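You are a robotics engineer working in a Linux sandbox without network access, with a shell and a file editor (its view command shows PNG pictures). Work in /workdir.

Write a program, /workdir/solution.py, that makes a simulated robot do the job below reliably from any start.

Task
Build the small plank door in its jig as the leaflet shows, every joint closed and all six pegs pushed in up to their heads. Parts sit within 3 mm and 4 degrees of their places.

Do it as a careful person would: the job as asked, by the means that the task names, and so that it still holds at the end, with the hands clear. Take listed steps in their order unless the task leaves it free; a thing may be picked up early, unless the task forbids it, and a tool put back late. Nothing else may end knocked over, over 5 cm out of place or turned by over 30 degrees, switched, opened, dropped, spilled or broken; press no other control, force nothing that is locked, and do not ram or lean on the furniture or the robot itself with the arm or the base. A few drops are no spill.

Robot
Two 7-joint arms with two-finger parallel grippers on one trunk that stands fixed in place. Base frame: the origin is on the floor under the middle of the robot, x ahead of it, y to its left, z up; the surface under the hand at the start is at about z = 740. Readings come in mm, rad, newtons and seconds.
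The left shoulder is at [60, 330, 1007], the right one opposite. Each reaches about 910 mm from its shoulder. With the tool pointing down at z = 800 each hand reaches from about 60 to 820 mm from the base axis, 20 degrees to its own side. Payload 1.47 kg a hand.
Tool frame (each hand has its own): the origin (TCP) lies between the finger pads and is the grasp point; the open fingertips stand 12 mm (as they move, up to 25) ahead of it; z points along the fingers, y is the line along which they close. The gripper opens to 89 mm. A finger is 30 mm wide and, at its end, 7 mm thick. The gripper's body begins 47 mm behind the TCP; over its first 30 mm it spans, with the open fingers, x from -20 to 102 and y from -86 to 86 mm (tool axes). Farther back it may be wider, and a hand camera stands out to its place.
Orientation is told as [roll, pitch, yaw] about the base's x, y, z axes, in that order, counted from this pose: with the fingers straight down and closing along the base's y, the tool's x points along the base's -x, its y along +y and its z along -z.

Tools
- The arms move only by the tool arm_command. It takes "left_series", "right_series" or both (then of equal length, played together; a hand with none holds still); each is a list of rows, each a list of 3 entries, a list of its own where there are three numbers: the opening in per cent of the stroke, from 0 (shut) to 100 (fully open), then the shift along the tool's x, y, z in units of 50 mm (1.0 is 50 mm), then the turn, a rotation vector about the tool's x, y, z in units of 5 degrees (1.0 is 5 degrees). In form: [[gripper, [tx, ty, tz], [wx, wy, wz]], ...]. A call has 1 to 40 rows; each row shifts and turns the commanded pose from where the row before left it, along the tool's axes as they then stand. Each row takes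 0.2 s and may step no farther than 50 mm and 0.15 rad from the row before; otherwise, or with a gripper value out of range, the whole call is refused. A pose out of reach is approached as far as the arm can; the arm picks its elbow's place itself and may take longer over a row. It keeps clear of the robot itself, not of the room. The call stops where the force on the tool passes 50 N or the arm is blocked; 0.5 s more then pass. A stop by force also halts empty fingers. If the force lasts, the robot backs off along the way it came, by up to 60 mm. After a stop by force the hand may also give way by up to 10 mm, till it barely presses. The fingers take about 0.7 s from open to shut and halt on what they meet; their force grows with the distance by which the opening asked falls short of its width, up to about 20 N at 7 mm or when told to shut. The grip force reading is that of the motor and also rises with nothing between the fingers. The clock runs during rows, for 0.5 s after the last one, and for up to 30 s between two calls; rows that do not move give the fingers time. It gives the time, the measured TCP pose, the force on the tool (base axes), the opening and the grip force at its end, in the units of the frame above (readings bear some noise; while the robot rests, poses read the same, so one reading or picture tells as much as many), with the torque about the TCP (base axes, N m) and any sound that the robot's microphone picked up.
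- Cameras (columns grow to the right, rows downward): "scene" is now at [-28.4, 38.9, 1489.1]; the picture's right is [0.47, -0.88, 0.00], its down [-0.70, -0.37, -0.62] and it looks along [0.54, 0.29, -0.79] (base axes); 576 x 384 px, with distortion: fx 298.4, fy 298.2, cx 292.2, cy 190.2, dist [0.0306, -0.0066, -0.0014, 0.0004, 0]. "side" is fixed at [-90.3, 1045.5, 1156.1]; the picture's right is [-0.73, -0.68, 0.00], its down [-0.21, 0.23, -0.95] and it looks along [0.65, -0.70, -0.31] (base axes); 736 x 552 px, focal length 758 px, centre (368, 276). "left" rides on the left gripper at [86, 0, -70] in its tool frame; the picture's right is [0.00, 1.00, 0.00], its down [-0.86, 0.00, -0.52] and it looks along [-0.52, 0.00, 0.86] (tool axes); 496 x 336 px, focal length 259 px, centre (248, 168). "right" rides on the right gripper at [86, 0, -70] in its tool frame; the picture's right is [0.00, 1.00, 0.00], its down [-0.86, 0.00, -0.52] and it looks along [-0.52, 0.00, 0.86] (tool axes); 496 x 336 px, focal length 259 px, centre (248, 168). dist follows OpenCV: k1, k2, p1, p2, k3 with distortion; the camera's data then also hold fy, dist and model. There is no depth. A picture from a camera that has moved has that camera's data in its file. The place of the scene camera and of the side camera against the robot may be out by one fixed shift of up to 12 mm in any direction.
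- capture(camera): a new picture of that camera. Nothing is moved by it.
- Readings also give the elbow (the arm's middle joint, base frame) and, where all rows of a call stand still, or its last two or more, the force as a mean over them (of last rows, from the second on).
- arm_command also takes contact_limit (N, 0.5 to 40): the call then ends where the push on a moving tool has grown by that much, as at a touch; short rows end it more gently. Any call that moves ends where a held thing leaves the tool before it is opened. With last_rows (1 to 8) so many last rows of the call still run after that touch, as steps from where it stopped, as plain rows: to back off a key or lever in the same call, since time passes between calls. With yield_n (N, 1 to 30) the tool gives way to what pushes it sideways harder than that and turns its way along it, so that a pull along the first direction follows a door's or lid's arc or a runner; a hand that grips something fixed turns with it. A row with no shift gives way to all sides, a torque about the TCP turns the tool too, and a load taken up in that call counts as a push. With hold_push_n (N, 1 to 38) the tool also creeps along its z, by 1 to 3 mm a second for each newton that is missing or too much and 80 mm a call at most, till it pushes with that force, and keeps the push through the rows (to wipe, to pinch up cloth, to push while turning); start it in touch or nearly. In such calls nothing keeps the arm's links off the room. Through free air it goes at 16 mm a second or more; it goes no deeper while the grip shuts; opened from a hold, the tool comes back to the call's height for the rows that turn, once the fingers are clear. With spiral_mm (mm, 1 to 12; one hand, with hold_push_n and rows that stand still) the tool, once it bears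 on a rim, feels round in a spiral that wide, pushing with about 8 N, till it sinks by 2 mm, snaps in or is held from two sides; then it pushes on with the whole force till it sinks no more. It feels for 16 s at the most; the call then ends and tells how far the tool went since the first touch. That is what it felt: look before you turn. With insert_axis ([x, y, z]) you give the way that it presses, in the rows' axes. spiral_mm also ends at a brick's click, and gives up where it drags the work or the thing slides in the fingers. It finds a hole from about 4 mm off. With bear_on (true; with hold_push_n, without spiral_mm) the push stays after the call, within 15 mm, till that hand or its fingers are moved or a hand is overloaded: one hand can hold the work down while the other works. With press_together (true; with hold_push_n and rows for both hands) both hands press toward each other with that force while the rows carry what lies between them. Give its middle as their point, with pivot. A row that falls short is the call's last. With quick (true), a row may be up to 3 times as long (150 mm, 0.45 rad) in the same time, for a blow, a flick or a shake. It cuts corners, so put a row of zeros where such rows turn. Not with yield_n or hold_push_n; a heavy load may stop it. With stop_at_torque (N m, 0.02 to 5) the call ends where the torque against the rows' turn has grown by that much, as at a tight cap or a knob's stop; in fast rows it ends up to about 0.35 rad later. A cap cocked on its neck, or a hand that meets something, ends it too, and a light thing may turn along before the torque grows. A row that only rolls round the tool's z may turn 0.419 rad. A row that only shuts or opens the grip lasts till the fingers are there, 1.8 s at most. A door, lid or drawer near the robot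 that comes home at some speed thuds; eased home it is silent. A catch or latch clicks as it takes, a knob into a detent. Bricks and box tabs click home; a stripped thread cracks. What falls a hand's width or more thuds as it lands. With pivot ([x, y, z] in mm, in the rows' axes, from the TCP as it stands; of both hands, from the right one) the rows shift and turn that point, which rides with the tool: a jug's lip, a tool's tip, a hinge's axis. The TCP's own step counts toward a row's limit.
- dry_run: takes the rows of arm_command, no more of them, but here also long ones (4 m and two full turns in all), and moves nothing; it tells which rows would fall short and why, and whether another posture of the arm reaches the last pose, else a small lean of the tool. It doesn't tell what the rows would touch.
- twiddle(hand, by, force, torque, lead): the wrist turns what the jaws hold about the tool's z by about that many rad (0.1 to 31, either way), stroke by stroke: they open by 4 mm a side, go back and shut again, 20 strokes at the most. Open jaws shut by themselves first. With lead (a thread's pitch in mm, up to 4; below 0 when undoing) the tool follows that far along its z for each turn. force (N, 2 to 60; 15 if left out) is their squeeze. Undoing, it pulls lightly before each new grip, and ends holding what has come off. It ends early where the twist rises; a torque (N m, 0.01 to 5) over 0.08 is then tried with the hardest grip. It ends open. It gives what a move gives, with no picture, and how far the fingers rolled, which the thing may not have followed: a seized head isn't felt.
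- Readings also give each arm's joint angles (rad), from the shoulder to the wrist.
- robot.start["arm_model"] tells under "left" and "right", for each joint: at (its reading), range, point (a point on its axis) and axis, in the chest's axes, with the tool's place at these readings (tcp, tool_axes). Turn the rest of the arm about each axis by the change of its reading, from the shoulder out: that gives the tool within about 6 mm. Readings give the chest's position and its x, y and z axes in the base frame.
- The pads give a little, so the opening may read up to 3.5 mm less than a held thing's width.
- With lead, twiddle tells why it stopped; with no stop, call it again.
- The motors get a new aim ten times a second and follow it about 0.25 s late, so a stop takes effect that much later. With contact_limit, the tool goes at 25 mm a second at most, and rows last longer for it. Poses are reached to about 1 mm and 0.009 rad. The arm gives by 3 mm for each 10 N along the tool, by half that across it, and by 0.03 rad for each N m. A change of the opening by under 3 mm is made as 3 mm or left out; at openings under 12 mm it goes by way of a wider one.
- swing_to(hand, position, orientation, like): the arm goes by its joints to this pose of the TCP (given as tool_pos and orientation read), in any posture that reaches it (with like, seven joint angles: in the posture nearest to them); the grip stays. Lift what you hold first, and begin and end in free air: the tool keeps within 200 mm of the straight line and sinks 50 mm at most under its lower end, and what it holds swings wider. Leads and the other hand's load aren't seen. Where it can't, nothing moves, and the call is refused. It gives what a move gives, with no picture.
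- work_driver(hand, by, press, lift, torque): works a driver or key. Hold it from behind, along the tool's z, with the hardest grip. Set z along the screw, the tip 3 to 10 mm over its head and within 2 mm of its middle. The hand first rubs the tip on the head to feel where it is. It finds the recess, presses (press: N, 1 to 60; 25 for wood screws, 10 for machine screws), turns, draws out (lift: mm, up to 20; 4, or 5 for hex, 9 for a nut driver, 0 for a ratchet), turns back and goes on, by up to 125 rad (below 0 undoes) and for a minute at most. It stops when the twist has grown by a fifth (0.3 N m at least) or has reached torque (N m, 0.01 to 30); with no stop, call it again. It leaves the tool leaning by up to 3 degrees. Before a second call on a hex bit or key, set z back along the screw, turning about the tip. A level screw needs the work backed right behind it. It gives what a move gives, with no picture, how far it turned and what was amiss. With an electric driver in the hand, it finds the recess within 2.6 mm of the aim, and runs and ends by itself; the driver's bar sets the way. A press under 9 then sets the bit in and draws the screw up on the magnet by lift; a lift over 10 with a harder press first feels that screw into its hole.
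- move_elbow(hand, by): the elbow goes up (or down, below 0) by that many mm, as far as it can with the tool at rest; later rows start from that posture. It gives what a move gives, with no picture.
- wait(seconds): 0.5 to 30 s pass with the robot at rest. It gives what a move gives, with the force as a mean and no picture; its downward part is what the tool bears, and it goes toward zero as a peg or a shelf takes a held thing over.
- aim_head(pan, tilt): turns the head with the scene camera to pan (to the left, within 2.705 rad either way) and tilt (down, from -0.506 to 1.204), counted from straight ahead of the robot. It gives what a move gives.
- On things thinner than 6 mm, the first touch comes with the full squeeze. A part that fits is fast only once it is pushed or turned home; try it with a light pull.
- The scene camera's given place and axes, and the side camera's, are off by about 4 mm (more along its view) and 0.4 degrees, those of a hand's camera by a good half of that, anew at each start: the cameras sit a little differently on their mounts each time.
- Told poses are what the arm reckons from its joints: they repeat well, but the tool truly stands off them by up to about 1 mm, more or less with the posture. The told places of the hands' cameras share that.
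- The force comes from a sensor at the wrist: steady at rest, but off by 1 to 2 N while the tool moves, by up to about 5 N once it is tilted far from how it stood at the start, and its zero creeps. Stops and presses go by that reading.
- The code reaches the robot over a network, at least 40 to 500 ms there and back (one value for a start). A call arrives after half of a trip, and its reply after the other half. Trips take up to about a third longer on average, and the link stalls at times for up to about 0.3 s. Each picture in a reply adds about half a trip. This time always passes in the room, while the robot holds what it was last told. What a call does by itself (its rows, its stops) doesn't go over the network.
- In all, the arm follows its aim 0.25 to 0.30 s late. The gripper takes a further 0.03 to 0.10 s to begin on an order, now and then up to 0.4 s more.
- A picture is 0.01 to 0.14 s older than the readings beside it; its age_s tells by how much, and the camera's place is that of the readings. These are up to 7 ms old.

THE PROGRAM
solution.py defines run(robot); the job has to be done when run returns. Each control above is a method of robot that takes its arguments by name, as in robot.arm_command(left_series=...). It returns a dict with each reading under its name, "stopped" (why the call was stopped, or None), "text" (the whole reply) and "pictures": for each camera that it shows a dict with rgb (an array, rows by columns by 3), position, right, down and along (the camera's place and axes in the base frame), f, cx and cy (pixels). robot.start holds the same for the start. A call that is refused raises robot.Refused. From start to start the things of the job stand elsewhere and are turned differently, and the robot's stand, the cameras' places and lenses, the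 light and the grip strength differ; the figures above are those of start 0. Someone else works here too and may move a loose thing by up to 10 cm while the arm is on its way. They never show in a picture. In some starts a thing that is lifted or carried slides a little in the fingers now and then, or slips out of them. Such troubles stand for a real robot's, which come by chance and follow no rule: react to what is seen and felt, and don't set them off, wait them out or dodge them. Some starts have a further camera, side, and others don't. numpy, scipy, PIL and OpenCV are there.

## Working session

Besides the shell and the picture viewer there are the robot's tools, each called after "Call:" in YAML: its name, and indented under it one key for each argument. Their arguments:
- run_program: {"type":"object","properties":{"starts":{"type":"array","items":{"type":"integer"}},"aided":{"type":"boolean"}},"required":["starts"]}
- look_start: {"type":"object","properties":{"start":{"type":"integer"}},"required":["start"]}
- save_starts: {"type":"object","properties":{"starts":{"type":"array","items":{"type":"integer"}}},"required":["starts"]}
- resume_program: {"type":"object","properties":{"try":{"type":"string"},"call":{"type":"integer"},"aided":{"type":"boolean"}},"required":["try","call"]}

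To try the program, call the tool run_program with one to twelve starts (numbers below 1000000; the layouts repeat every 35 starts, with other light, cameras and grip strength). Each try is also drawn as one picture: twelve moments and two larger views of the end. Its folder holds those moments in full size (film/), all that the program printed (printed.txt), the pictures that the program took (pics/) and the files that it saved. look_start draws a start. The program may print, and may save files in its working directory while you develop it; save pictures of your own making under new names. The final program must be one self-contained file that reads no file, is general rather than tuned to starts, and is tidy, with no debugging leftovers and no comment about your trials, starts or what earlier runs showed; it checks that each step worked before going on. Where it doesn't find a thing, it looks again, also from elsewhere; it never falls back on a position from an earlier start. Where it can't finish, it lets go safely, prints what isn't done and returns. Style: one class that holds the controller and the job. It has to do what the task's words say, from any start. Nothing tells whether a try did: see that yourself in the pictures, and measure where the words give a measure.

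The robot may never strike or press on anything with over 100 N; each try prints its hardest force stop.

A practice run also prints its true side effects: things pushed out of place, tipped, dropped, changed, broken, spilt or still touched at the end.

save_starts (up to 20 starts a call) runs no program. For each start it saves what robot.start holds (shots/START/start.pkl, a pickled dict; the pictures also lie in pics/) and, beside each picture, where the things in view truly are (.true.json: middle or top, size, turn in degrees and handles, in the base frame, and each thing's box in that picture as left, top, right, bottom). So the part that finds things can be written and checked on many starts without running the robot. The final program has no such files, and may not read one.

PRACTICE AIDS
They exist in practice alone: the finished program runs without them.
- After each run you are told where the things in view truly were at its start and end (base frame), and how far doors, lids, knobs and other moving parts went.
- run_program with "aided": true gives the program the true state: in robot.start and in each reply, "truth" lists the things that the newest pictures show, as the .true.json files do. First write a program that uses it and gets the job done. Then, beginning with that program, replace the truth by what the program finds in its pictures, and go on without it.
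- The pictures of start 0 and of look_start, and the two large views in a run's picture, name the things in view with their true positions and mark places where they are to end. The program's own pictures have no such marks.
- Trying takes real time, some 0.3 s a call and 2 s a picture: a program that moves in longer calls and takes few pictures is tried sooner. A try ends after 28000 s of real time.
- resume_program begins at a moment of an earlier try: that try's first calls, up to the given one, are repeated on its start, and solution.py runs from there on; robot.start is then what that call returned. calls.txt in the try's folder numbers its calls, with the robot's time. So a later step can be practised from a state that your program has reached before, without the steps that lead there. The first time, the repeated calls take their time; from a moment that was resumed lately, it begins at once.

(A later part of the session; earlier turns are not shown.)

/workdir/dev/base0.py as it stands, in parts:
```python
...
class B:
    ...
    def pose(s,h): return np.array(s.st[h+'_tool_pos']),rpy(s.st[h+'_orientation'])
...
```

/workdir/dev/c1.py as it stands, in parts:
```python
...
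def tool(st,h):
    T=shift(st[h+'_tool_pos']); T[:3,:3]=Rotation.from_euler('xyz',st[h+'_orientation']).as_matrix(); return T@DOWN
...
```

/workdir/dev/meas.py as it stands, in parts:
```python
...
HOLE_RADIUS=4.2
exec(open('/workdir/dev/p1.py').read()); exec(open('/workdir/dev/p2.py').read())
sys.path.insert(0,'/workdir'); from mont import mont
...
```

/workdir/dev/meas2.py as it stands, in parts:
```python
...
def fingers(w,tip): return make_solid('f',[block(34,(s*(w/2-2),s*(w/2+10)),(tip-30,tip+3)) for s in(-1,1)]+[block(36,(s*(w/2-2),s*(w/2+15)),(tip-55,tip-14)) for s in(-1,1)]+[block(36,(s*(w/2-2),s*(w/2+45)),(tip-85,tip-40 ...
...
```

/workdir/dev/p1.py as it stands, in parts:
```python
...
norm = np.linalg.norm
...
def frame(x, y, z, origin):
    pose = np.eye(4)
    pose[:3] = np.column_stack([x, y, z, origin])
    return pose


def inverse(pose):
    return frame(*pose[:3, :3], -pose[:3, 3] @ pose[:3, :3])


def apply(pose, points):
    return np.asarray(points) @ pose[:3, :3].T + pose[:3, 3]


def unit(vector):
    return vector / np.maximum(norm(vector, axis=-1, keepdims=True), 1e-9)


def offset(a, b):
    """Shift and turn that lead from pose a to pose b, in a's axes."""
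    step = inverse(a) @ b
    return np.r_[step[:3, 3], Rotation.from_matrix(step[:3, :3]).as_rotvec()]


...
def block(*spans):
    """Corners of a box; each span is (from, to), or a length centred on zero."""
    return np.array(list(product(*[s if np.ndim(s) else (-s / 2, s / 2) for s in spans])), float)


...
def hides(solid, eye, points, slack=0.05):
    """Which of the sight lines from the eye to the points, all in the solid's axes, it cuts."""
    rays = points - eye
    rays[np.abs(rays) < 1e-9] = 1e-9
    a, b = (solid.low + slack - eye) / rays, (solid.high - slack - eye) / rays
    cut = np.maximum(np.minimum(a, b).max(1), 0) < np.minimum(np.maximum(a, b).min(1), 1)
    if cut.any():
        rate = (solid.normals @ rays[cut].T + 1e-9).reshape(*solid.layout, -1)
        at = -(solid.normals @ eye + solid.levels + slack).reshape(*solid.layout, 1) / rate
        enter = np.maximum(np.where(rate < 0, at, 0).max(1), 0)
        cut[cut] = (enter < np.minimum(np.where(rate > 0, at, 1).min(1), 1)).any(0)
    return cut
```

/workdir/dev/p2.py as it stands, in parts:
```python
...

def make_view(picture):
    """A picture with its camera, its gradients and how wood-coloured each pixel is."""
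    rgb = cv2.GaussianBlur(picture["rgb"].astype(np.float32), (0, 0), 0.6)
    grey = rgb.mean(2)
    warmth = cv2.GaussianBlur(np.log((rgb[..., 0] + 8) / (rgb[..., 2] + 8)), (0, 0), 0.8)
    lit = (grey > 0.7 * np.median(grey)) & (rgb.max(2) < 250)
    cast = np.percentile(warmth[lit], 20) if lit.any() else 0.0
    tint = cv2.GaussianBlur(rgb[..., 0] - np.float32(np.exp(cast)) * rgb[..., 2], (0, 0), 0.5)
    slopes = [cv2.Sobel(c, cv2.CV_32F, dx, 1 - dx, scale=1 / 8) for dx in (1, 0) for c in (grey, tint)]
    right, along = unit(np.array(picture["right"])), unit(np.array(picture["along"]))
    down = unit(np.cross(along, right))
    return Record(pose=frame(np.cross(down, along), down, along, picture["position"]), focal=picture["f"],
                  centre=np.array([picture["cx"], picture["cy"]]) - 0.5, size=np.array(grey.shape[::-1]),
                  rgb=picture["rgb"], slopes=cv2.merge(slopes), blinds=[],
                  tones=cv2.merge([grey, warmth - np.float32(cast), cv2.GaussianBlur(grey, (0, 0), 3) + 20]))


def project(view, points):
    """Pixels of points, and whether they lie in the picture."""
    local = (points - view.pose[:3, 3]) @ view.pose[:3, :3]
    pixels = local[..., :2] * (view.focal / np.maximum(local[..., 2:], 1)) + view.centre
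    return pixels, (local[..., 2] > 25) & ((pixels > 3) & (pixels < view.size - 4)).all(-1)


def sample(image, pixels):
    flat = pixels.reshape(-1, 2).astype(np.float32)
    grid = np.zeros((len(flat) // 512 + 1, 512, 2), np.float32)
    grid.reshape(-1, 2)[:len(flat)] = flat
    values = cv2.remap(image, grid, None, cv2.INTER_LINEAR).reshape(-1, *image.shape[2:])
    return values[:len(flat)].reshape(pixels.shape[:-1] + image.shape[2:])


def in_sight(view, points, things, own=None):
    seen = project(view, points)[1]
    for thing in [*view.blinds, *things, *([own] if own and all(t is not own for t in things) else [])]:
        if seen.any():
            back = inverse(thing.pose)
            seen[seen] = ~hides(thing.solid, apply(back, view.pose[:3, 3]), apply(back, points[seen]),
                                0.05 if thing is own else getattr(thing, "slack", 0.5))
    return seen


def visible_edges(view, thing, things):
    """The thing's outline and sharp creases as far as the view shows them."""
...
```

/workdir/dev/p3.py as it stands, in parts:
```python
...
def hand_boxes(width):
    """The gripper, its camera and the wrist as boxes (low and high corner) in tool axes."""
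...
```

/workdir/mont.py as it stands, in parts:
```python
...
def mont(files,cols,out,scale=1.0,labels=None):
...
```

View /workdir/view/a.png

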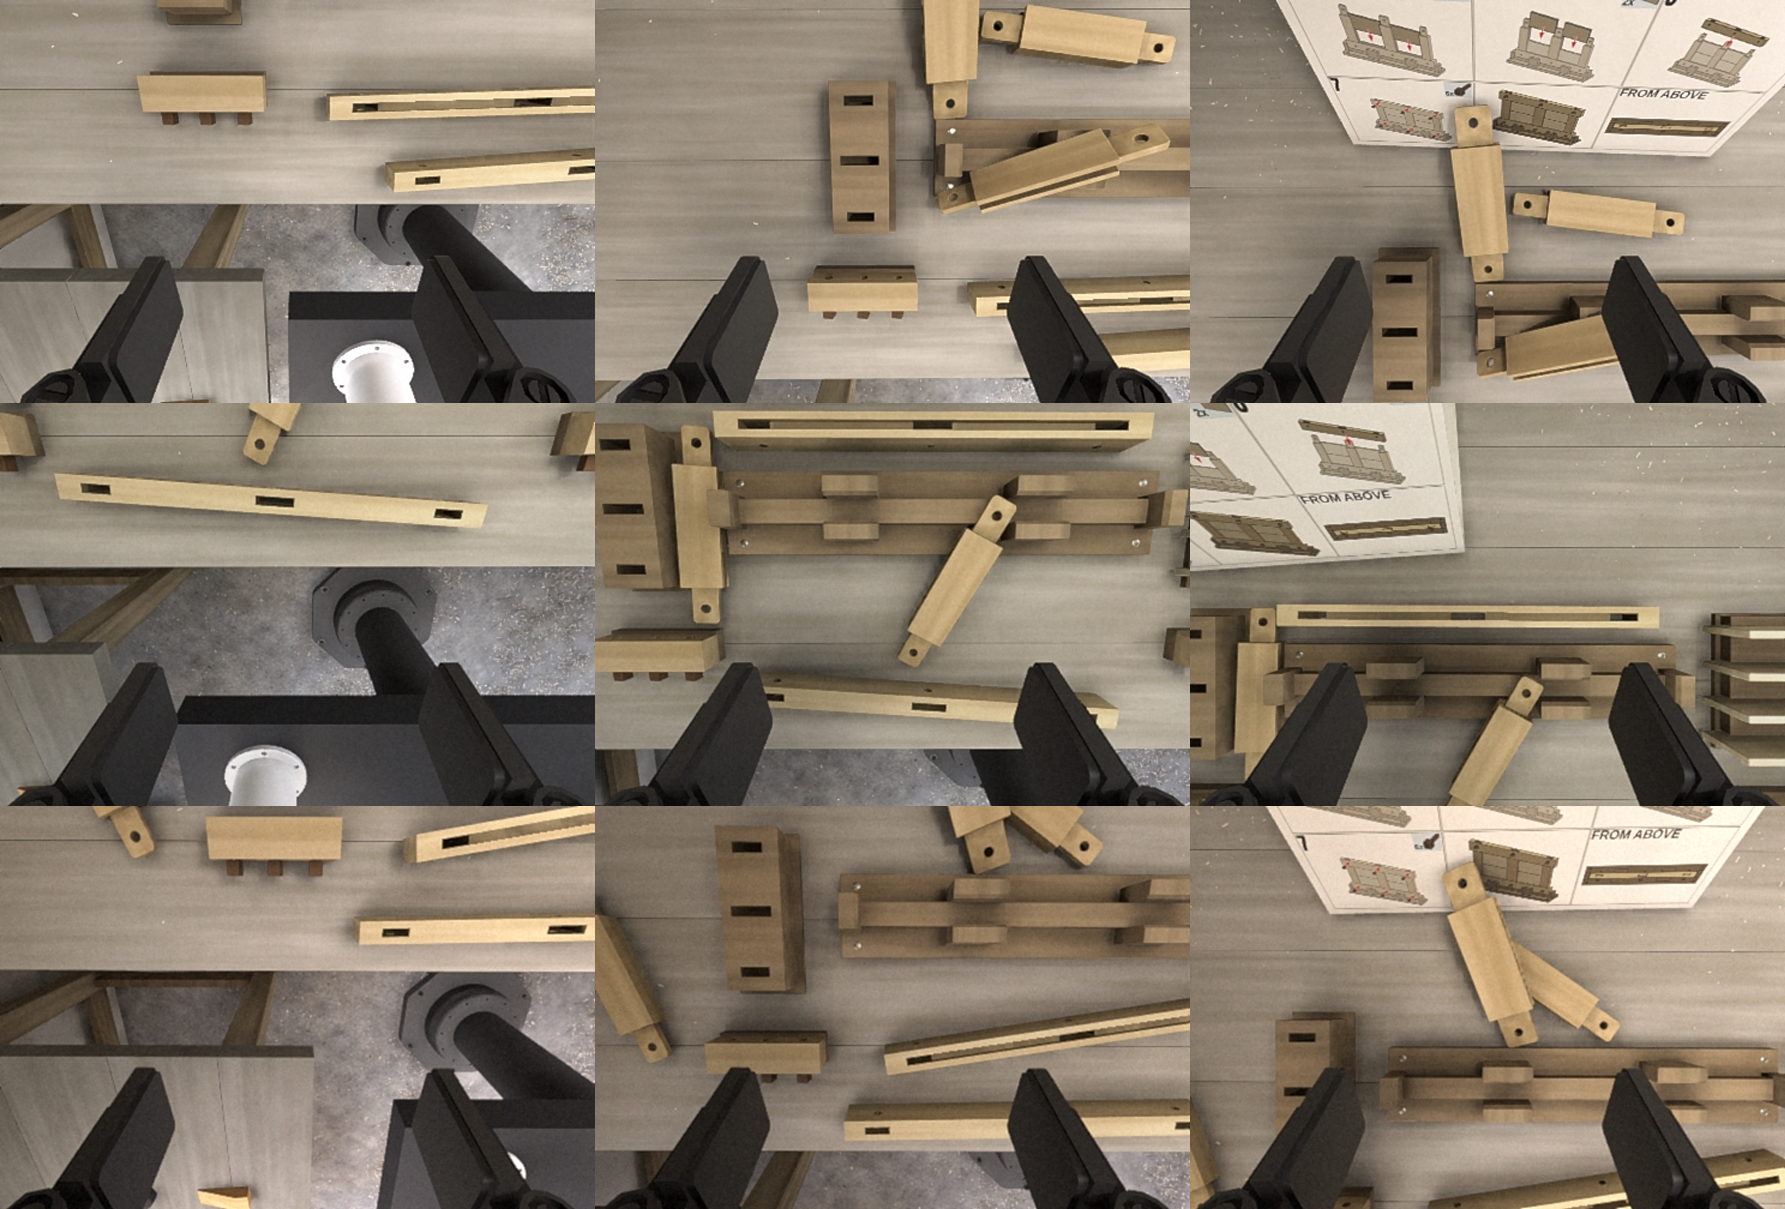

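```bash
cd /workdir; cat > dev/p2b.py <<'E'
# ---------------------------------------------------------------- finding things

def picture_lines(view):
    """Straight edges in a picture, as pairs of pixels."""
    if not hasattr(view, "lines"):
        red, blue = (view.rgb[..., c].astype(np.float32) for c in (0, 2))
        detector, lines = cv2.createLineSegmentDetector(), []
        for layer in (1.8 * red - 0.9 * blue, blue):
            found = detector.detect(np.clip(layer * 135 / max(np.median(layer), 30), 0, 255).astype(np.uint8))[0]
            lines += [] if found is None else list(found.reshape(-1, 2, 2))
        view.lines = distinct_lines(np.array(lines, float).reshape(-1, 2, 2), 22, 3)[0]
    return view.lines


def distinct_lines(lines, shortest, tolerance):
    """Drops short lines and repeats of earlier ones; gives the rest and how often each came."""
    lines = lines[norm(lines[:, 1] - lines[:, 0], axis=1) > shortest]
    flat = lines.reshape(-1, 2 * lines.shape[2])
    tree = cKDTree(np.r_[flat, lines[:, ::-1].reshape(flat.shape)])
    counts, taken = np.zeros(len(lines), int), np.zeros(len(lines), bool)
    for i, near in enumerate(tree.query_ball_point(flat, tolerance * 1.4)):
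        if not taken[i]:
            counts[i] = len(near)
            taken[np.array(near) % len(lines)] = True
    return lines[counts > 0], counts[counts > 0]


def space_lines(views, lowest, highest):
    """Lifts each picture's lines to the heights at which the other views show an edge as well."""
    share, levels, result = np.linspace(0.06, 0.94, 7), 100, []
    first, last = (g.ravel() for g in np.meshgrid(*[np.arange(levels)] * 2))
    slanted = np.rint(first[:, None] + (last - first)[:, None] * share).astype(int) + levels * np.arange(len(share))
    for view in views:
        eye, lines = view.pose[:3, 3], picture_lines(view)
        rays = np.concatenate([(lines - view.centre) / view.focal, np.ones((len(lines), 2, 1))], 2) @ view.pose[:3, :3].T
        rays /= np.maximum(-rays[..., 2:], 1e-3)
        rays = rays[(norm(rays, axis=2).max(1) < 2) & in_sight(view, eye + rays.mean(1) * (eye[2] - lowest), [])]
        drops = 1 / np.linspace(1 / (eye[2] - lowest), 1 / max(eye[2] - highest, 0.45 * (eye[2] - lowest)), levels)
        along = rays[:, 1] - rays[:, 0]
        spots = ((rays[:, :1] + along[:, None] * share[:, None])[:, :, None] * drops[:, None]).astype(np.float32)
        votes, voters = np.zeros(spots.shape[:-1], np.float32), np.zeros(spots.shape[:-1], np.float32)
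        for other in sorted(views, key=lambda v: norm(v.pose[:3, 3] - eye))[1:9]:
            pixels, inside = project(other, eye + spots)
            normal = unit(pixels[:, -1:] - pixels[:, :1])[..., ::-1].astype(np.float32) * np.float32((1, -1))
            grain = sample(view.grain, pixels)
            double = normal[..., 0] ** 2 - normal[..., 1] ** 2, 2 * normal[..., 0] * normal[..., 1]
            votes += inside * np.maximum(grain[..., 0] * double[0] + grain[..., 1] * double[1], 0)
            voters += inside * grain[..., 2]
        support = (votes / (voters + 1.5)).reshape(len(rays), len(share) * levels)
        totals = sum(support[:, column] for column in slanted.T) / len(share)
        for ray, total in zip(rays, totals):
            best = total.argmax()
            if total[best] > 0.2:
                result.append((total[best], eye + ray * drops[[first[best], last[best]], None]))
    result.sort(key=lambda r: -r[0])
    return distinct_lines(np.array([r[1] for r in result]).reshape(-1, 2, 3), 20, 3)[0]


E
python3 - <<'E'
s=open('/workdir/dev/p2.py').read()
a=s.index('def make_view'); b=s.index('def project')
s=s[:a]+'''def make_view(picture, tool, mount, width):
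    """A hand camera's picture with its pose, gradients, colour tones and the part free of the fingers."""
    rgb = cv2.GaussianBlur(picture["rgb"].astype(np.float32), (0, 0), 0.6)
    grey = rgb.mean(2)
    view = Record(pose=mount, tool=tool, focal=picture["f"], rgb=picture["rgb"], blinds=[],
                  centre=np.array([picture["cx"], picture["cy"]]) - 0.5, size=np.array(grey.shape[::-1]))
    free = np.ones(grey.shape, np.float32)
    for low, high in hand_boxes(width)[:8]:
        corners = block(*zip(np.maximum(low - 2.5, (-99, -99, -60)), high + 2.5))
        cv2.fillConvexPoly(free, cv2.convexHull(project(view, corners)[0].astype(np.int32)), 0)
    warmth = cv2.GaussianBlur(np.log((rgb[..., 0] + 8) / (rgb[..., 2] + 8)), (0, 0), 0.8)
    lit = (grey > 0.7 * np.median(grey)) & (rgb.max(2) < 250)
    cast = float(np.percentile(warmth[lit], 20)) if lit.any() else 0.0
    tint = cv2.GaussianBlur(rgb[..., 0] - float(np.exp(cast)) * rgb[..., 2], (0, 0), 0.5)
    level = cv2.GaussianBlur(grey, (0, 0), 3) + 20
    view.slopes = cv2.merge([cv2.Sobel(c, cv2.CV_32F, dx, 1 - dx, scale=1 / 8) for dx in (1, 0) for c in (grey, tint)])
    dx, dy = view.slopes[..., :2], view.slopes[..., 2:]
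    contrast = norm(view.slopes, axis=2) + 1e-6
    weight = free / (contrast ** 2 + (0.035 * level) ** 2)
    view.grain = cv2.merge([(dx * dx - dy * dy).sum(2) * weight, 2 * (dx * dy).sum(2) * weight, free])
    view.tones = cv2.merge([grey, warmth - cast, level])
    view.pose = tool @ mount
    return view


'''+s[b:]
s=s.replace('''    seen = project(view, points)[1]
''','''    pixels, seen = project(view, points)
    seen &= sample(view.grain, pixels)[:, 2] > 0.5
''')
s=s.replace("((pixels > 3) & (pixels < view.size - 4)).all(-1)","(np.abs(pixels[..., 0] - view.size[0] / 2) < view.size[0] / 2 - 4) & (\n        np.abs(pixels[..., 1] - view.size[1] / 2) < view.size[1] / 2 - 4)")
open('/workdir/dev/p2.py','w').write(s)
s=open('/workdir/dev/p1.py').read()
s=s.replace("rays[cut].T + 1e-9","rays[cut].T + 3e-10")
open('/workdir/dev/p1.py','w').write(s)
E
cat > dev/off.py <<'E'
import os; os.environ['OPENBLAS_NUM_THREADS']='1'
import sys,glob,json; sys.path.insert(0,'/workdir'); from mont import mont
for f in('p1','p3','p3b','p2','p2b','c1'): exec(compile(open(f'/workdir/dev/{f}.py').read(),f'/workdir/dev/{f}.py','exec'))
np.set_printoptions(suppress=True,linewidth=200,precision=2)
def load(s):
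    L=pickle.load(open(sorted(glob.glob(f'/workdir/runs/*_start{s}/survey.pkl'))[-1],'rb'))
    V=[]
    for p,st in L:
        right,along=unit(np.array(p['right'])),unit(np.array(p['along'])); down=unit(np.cross(along,right))
        cam=frame(np.cross(down,along),down,along,p['position'])
        if not V: M=inverse(tool(st,'left'))@cam
        V.append(make_view(p,cam@inverse(M),M,st['left_grip_width'])); V[-1].told=inverse(tool(st,'left'))@cam
    return V
def draw(view,things,s=2,only=None):
    im=cv2.resize(view.rgb[...,::-1],None,fx=s,fy=s,interpolation=cv2.INTER_CUBIC)
    for t in only or things:
        e=visible_edges(view,t,things)
        for p in project(view,apply(t.pose,e[:,:3]))[0]: cv2.circle(im,tuple((((p+.5)*s-.5)*16).astype(int)),14,(0,0,255),-1,cv2.LINE_AA,4)
    return im
def top(lines,things=()):
    im=np.zeros((520,900,3),np.uint8); f=lambda p:(int((920-p[1])*.72*16),int((980-p[0])*.72*16))
    for t in things:
        for p in apply(t.pose,t.solid.edges[:,:3]): cv2.circle(im,f(p),12,(255,255,255),-1,cv2.LINE_AA,4)
    for l in lines:
        c=cv2.applyColorMap(np.uint8([[np.clip((l[:,2].mean()-725)*2,0,255)]]),cv2.COLORMAP_TURBO)[0,0].tolist()
        cv2.line(im,f(l[0]),f(l[1]),c,1,cv2.LINE_AA,4)
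    return im
E
cat > dev/t2.py <<'E'
from off import *
ims=[]
for s in (7,23,4,11):
    t=time.time(); V=load(s); t1=time.time(); L=space_lines(V[4:22],735,920); print(len(L),t1-t,time.time()-t1)
    print([offset(MOUNT,v.told)*[1,1,1,57,57,57] for v in V[::9]])
    ims.append(top(L))
mont(ims,2,'/workdir/view/a.png')
E
cd dev; python3 t2.py
```

```text
1305 0.9577014446258545 1.8080415725708008
[array([-1.57,  0.27, -0.07,  0.03, -0.07, -0.07]), array([ 1.74,  0.59,  0.37, -0.04,  0.13, -0.03]), array([ 1.42,  0.68,  0.12, -0.02,  0.13,  0.02])]
1315 1.0199837684631348 1.8359248638153076
[array([-0.6 ,  1.63,  0.4 ,  0.13, -0.17,  0.1 ]), array([ 0.64, -0.75, -0.74, -0.01, -0.01,  0.1 ]), array([ 0.62, -0.71, -0.33, -0.  ,  0.09,  0.15])]
1410 0.9275808334350586 2.336787700653076
[array([-0.6 , -0.43, -0.26, -0.04, -0.05,  0.01]), array([ 0.98,  0.9 ,  0.57,  0.04,  0.03, -0.03]), array([ 1.09,  1.28,  0.22,  0.12,  0.03, -0.04])]
1278 0.8584938049316406 2.106715202331543
[array([-0.4 , -0.62, -0.99,  0.06, -0.05, -0.11]), array([ 0.44,  1.61,  0.27, -0.  ,  0.06,  0.01]), array([ 0.43,  1.46,  0.57, -0.06, -0.02, -0.08])]
```

View /workdir/view/a.png

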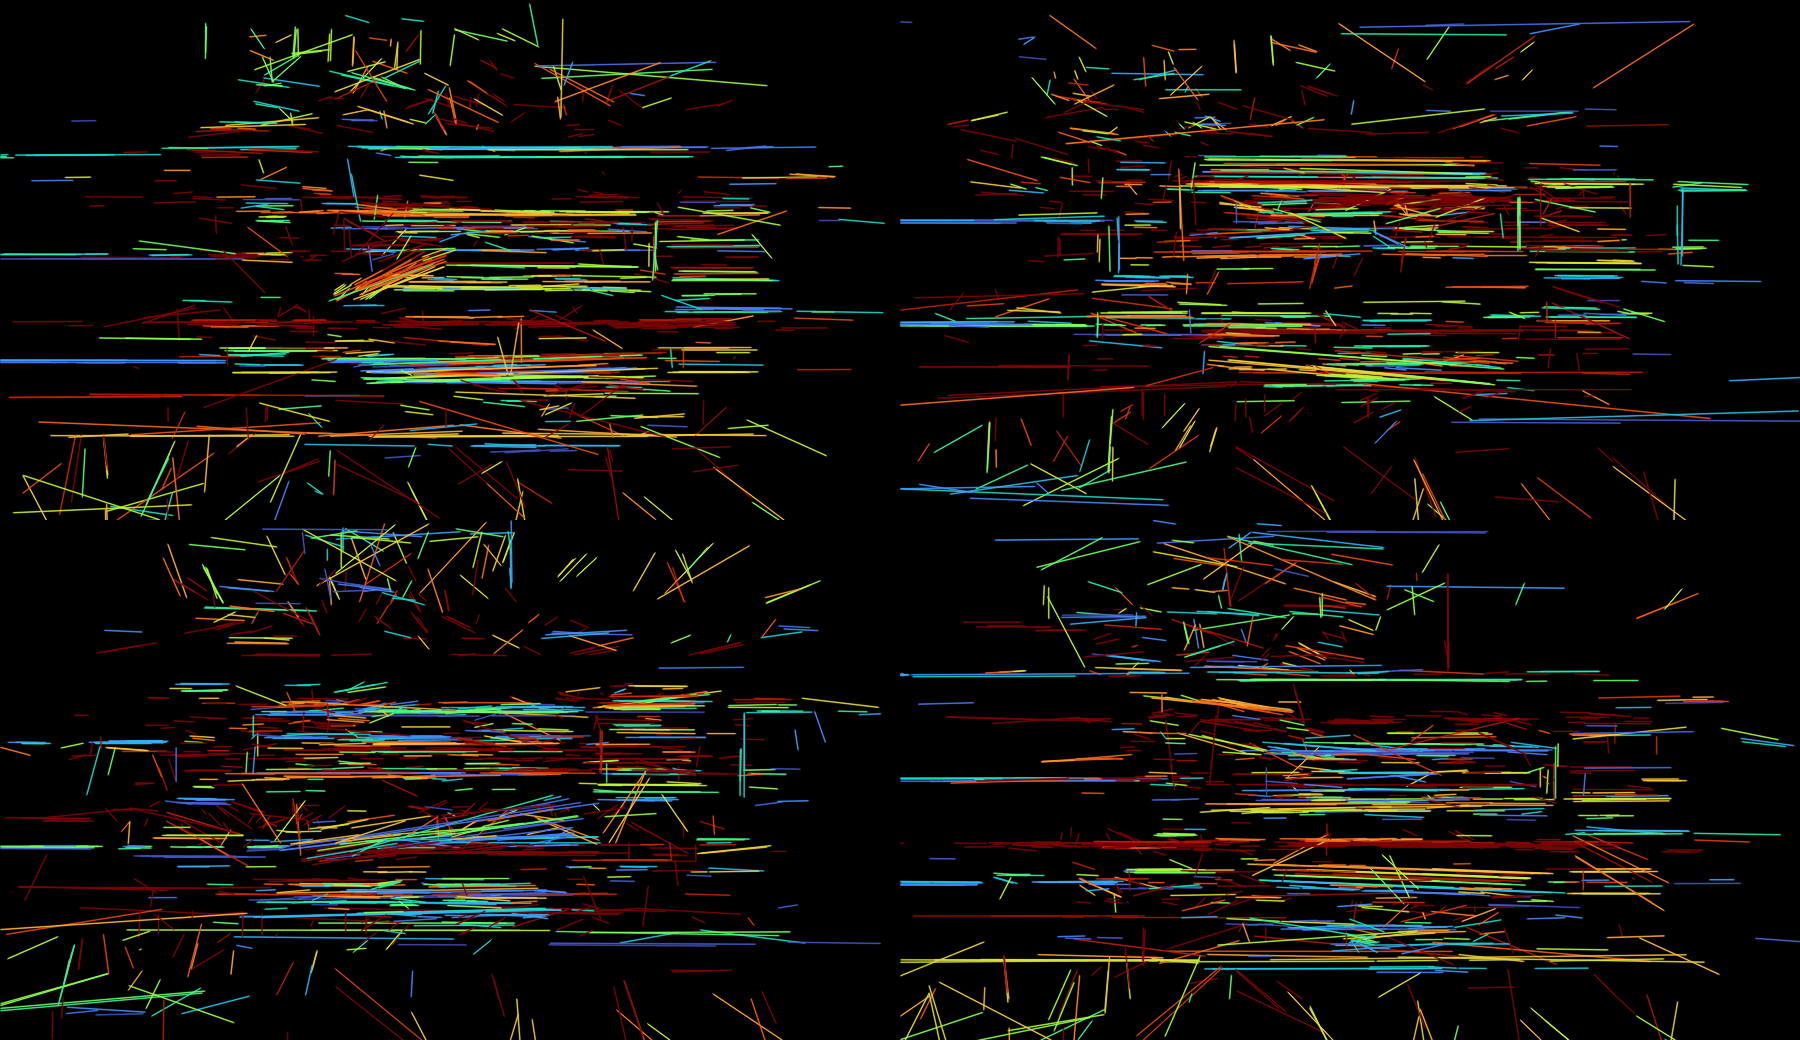

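```bash
cd /workdir && ls && ls dev runs
```

```text
dev
dump.py
mont.py
pics
runs
shots
solution.py
start0
view
dev:
base0.py
c1.py
c2.py
e1.py
e2.py
e3.py
meas.py
meas2.py
off.py
p1.py
p2.py
p2b.py
p3.py
p3b.py
t1.py
t2.py

runs:
001_start0
004_start1
005_start1
006_start1
007_start0
007_start4
008_start0
008_start11
008_start19
008_start21
008_start23
008_start25
008_start28
008_start3
008_start34
008_start4
008_start7
008_start8
```

```bash
cd /workdir && cat dev/p1.py dev/p3.py dev/p3b.py
```

```text
"""Builds the small plank door in its jig: stile, rails, boards, top stile, pegs.

Lengths are in mm, angles in rad, and poses are 4 x 4 matrices in the base frame. Each thing is
modelled as it stands in the finished door: x through the door, y along the jig, z up.
"""
from itertools import combinations, product
from types import SimpleNamespace as Record

import cv2
import numpy as np
from scipy.spatial import ConvexHull, cKDTree
from scipy.spatial.transform import Rotation

X, Y, Z = np.eye(3)
norm = np.linalg.norm


# ---------------------------------------------------------------- poses

def shift(*offset):
    pose = np.eye(4)
    pose[:3, 3] = np.ravel(offset)
    return pose


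def turn(vector):
    pose = np.eye(4)
    pose[:3, :3] = cv2.Rodrigues(np.asarray(vector, float))[0]
    return pose


def frame(x, y, z, origin):
    pose = np.eye(4)
    pose[:3] = np.column_stack([x, y, z, origin])
    return pose


def inverse(pose):
    return frame(*pose[:3, :3], -pose[:3, 3] @ pose[:3, :3])


def apply(pose, points):
    return np.asarray(points) @ pose[:3, :3].T + pose[:3, 3]


def unit(vector):
    return vector / np.maximum(norm(vector, axis=-1, keepdims=True), 1e-9)


def offset(a, b):
    """Shift and turn that lead from pose a to pose b, in a's axes."""
    step = inverse(a) @ b
    return np.r_[step[:3, 3], Rotation.from_matrix(step[:3, :3]).as_rotvec()]


def nudge(pose, step):
    return pose @ shift(step[:3]) @ turn(step[3:])


def placed(pose, origin):
    return frame(*pose[:3, :3].T, origin)


# ---------------------------------------------------------------- solids

def block(*spans):
    """Corners of a box; each span is (from, to), or a length centred on zero."""
    return np.array(list(product(*[s if np.ndim(s) else (-s / 2, s / 2) for s in spans])), float)


def depth_in(solid, points):
    """How far points, in the solid's axes, lie inside it; below zero outside."""
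    return -(points @ solid.normals.T + solid.levels).reshape(len(points), *solid.layout).max(2).min(1)


def piece_faces(corners):
    equations = ConvexHull(corners).equations
    return equations[np.unique(equations.round(4) + 0.0, axis=0, return_index=True)[1]]


def piece_edges(corners, faces, spacing):
    """Rows of point, direction and the two face normals along the edges of a convex piece."""
    on_face = np.abs(corners @ faces[:, :3].T + faces[:, 3]) < 1e-4
    for i, j in combinations(range(len(faces)), 2):
        ends = corners[on_face[:, i] & on_face[:, j]]
        if len(ends) >= 2:
            direction = unit(np.cross(faces[i, :3], faces[j, :3]))
            a, b = ends[np.argsort(ends @ direction)[[0, -1]]]
            count = int(round(norm(b - a) ** 0.75 * 2 / spacing))
            for k in range(count):
                yield np.r_[a + (b - a) * (k + 0.5) / count, direction, faces[i, :3], faces[j, :3]]


def piece_skin(corners, faces, spacing):
    """Rows of point and normal spread over the faces of a convex piece."""
    for face in faces:
        u = unit(np.cross(face[:3], np.eye(3)[np.argmin(np.abs(face[:3]))]))
        axes = np.array([u, np.cross(face[:3], u)])
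        flat = corners[np.abs(corners @ face[:3] + face[3]) < 1e-4] @ axes.T
        ticks = [np.linspace(a, b, 2 * max(1, round((b - a) / spacing)) + 1)[1::2]
                 for a, b in zip(flat.min(0), flat.max(0))]
        points = np.stack(np.meshgrid(*ticks), -1).reshape(-1, 2) @ axes - face[:3] * face[3]
        points = points[(points @ faces[:, :3].T + faces[:, 3]).max(1) < 1e-3]
        yield np.c_[points, np.tile(face[:3], (len(points), 1))]


def make_solid(name, pieces, holes=(), spacing=4.0):
    """A union of convex pieces with its visible edges and skin; holes are rims on faces across x."""
    faces = [piece_faces(p) for p in pieces]
    most = max(map(len, faces))
    planes = np.vstack([f[np.arange(most) % len(f)] for f in faces])
    corners = np.vstack(pieces)
    solid = Record(name=name, pieces=pieces, normals=planes[:, :3], levels=planes[:, 3],
                   layout=(len(pieces), most), low=corners.min(0), high=corners.max(0))
    edges = np.array([e for p, f in zip(pieces, faces) for e in piece_edges(p, f, spacing)])
    across = np.cross(edges[:, 3:6], edges[:, 6:9])
    filled = np.mean([depth_in(solid, edges[:, :3] + 0.1 * (np.cos(a) * edges[:, 6:9] + np.sin(a) * across)) > 0
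                      for a in (np.arange(24) + 0.5) * np.pi / 12], axis=0)
    edges = np.c_[edges, filled][(np.abs(filled - 0.5) > 0.03) & (filled < 0.9)]
    rims = [np.r_[c + HOLE_RADIUS * (np.cos(a) * Y + np.sin(a) * Z), np.cos(a) * Z - np.sin(a) * Y,
                  np.sign(c[0]) * X, np.sign(c[0]) * X, 0.25]
            for c in holes for a in np.arange(10) * np.pi / 5]
    solid.edges = np.vstack([edges, *rims])
    skin = np.vstack([s for p, f in zip(pieces, faces) for s in piece_skin(p, f, 1.6 * spacing)])
    solid.skin = skin[depth_in(solid, skin[:, :3] + 0.1 * skin[:, 3:]) < 0]
    solid.cloud = np.vstack([corners, edges[:, :3], solid.skin[:, :3]])
    return solid


def hides(solid, eye, points, slack=0.05):
    """Which of the sight lines from the eye to the points, all in the solid's axes, it cuts."""
    rays = points - eye
    rays[np.abs(rays) < 1e-9] = 1e-9
    a, b = (solid.low + slack - eye) / rays, (solid.high - slack - eye) / rays
    cut = np.maximum(np.minimum(a, b).max(1), 0) < np.minimum(np.maximum(a, b).min(1), 1)
    if cut.any():
        rate = (solid.normals @ rays[cut].T + 3e-10).reshape(*solid.layout, -1)
        at = -(solid.normals @ eye + solid.levels + slack).reshape(*solid.layout, 1) / rate
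        enter = np.maximum(np.where(rate < 0, at, 0).max(1), 0)
        cut[cut] = (enter < np.minimum(np.where(rate > 0, at, 1).min(1), 1)).any(0)
    return cut


# ---------------------------------------------------------------- the parts

SIDES = (-1, 1)
HOLE_RADIUS = 4.5
JOINTS = (-165.0, 0.0, 165.0)       # along a stile


def stile_solid():
    pieces = [block((4.3 * s, 11 * s), 400, 40) for s in SIDES]
    pieces += [block(8.6, (178.3 * s, 200 * s), 40) for s in SIDES]
    pieces += [block(8.6, (18.3 * s, 151.7 * s), (-20, 13)) for s in SIDES]
    return make_solid("stile", pieces, [np.array([11.0 * s, y, -3]) for s in SIDES for y in JOINTS])


def rail_solid(name, width, core):
    pieces = [block((4.6 * s, 11 * s), width, 120) for s in SIDES] + [block(9.2, core, 120)]
    pieces.append(np.r_[block(7.8, width - 14.2, 192), block(4.5, width - 18, 198)])
    return make_solid(name, pieces, [np.array([3.9 * s, 0, 83.0 * t]) for s in SIDES for t in SIDES])


def jig_solid():
    pieces = [block(84, 444, (0, 14)), block(23, 402, (14, 30))]
    pieces += [np.r_[block((11.5 * s, 28 * s), (63 * t, 113 * t), (14, 49)),
                     block((14.5 * s, 28 * s), (63 * t, 113 * t), (54, 54))] for s in SIDES for t in SIDES]
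    pieces += [np.r_[block(32, (200.7 * t, 218 * t), (14, 47)), block(32, (203.7 * t, 218 * t), (52, 52))]
               for t in SIDES]
    return make_solid("jig", pieces)


def make_solids():
    solids = [
        stile_solid(), jig_solid(), rail_solid("end rail", 40, (-20, 13)), rail_solid("middle rail", 50, 36),
        make_solid("board", [np.r_[block(8, 129, 63), block(5, 132, 66)]]),
        make_solid("peg", [block((-14, 0), 12, 12), block((0, 30), 7.6, 7.6)], spacing=2.5),
        make_solid("peg block", [block(32, 116, (0, 42))]),
        make_solid("stand", [block(164, 72, (0, 6)), block(148, 56, (6, 46))]),
        make_solid("rack", [block(156, 100, (0, 8)), block(150, 90, (8, 24))]),
    ]
    return {solid.name: solid for solid in solids}


def fingertip(width):
    """How far the fingertips stand ahead of the TCP at this opening."""
    return np.interp(width, (0, 22, 40, 50, 62, 75, 89), (24.2, 25, 24, 22.8, 20.5, 17, 12))


def hand_boxes(width):
    """The gripper, its camera and the wrist as boxes (low and high corner) in tool axes."""
    tip, half = fingertip(width), width / 2
    finger = [((-15, half, tip - 18), (15, half + 7, tip)),
              ((-15, half, tip - 48), (15, half + 13, tip - 18)),
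              ((-15, half - 4, tip - 58), (15, half + 28, tip - 45)),
              ((-12, half - 10, tip - 100), (12, min(half + 52, 87), tip - 55))]
    body = [((-26, -52, -90), (26, 52, -47)), ((-35, -50, -150), (35, 50, -90)),
            ((-57, -18, -119), (-30, 18, -83)), ((-46, -52, -290), (46, 52, -150)),
            ((72, -22, -102), (106, 22, -64)), ((30, -10, -128), (80, 10, -92))]
    return np.sort(np.r_[finger, np.multiply(finger, (1, -1, 1)), body], axis=1)


# ---------------------------------------------------------------- the arm

def arm_frames(arm, angles):
    """Tool poses, joint points and joint axes for rows of joint angles."""
    rotation, origin = np.tile(np.eye(3), (len(angles), 1, 1)), np.zeros((len(angles), 3))
    points, axes = [], []
    for point, axis, cross, angle in zip(arm.points, arm.axes, arm.crosses, (angles - arm.at).T[..., None, None]):
        points.append(rotation @ point + origin)
        axes.append(rotation @ axis)
        rotation = rotation @ (np.eye(3) + np.sin(angle) * cross + (1 - np.cos(angle)) * (cross @ cross))
        origin = points[-1] - rotation @ point
    poses = np.tile(np.eye(4), (len(angles), 1, 1))
    poses[:, :3, :3], poses[:, :3, 3] = rotation, origin
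    return poses @ arm.tool, np.stack(points, 1), np.stack(axes, 1)


def arm_follow(arm, angles, goal, rounds):
    """Least joint motion toward a tool pose: the angles, what is still missing, and the Jacobians."""
    for left in range(rounds, -1, -1):
        poses, points, axes = arm_frames(arm, angles)
        spin = Rotation.from_matrix(goal[..., :3, :3] @ poses[:, :3, :3].transpose(0, 2, 1)).as_rotvec()
        error = np.c_[(goal[..., :3, 3] - poses[:, :3, 3]) / 400, spin]
        jacobian = np.concatenate([np.cross(axes, poses[:, None, :3, 3] - points) / 400, axes], 2)
        if left:
            square = jacobian.transpose(0, 2, 1) @ jacobian + 4e-4 * np.eye(6)
            step = (jacobian @ np.linalg.solve(square, error[..., None]))[..., 0]
            angles = angles + step / np.maximum(1, np.abs(step).max(1, keepdims=True) / 0.5)
    return Record(angles=angles, miss=400 * norm(error, axis=1), jacobian=jacobian, points=points)


def make_arm(start, hand):
    model, chest = start["arm_model"][hand], frame(*start["chest axes"], start["chest position"])
    axes = unit(np.array(model["axis"]) @ chest[:3, :3].T)
    return Record(at=np.array(model["at"]), limits=np.array(model["range"]).T, axes=axes,
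                  crosses=[np.cross(np.eye(3), a) for a in axes], points=apply(chest, model["point"]),
                  tool=chest @ frame(*model["tool_axes"], model["tcp"]))
```

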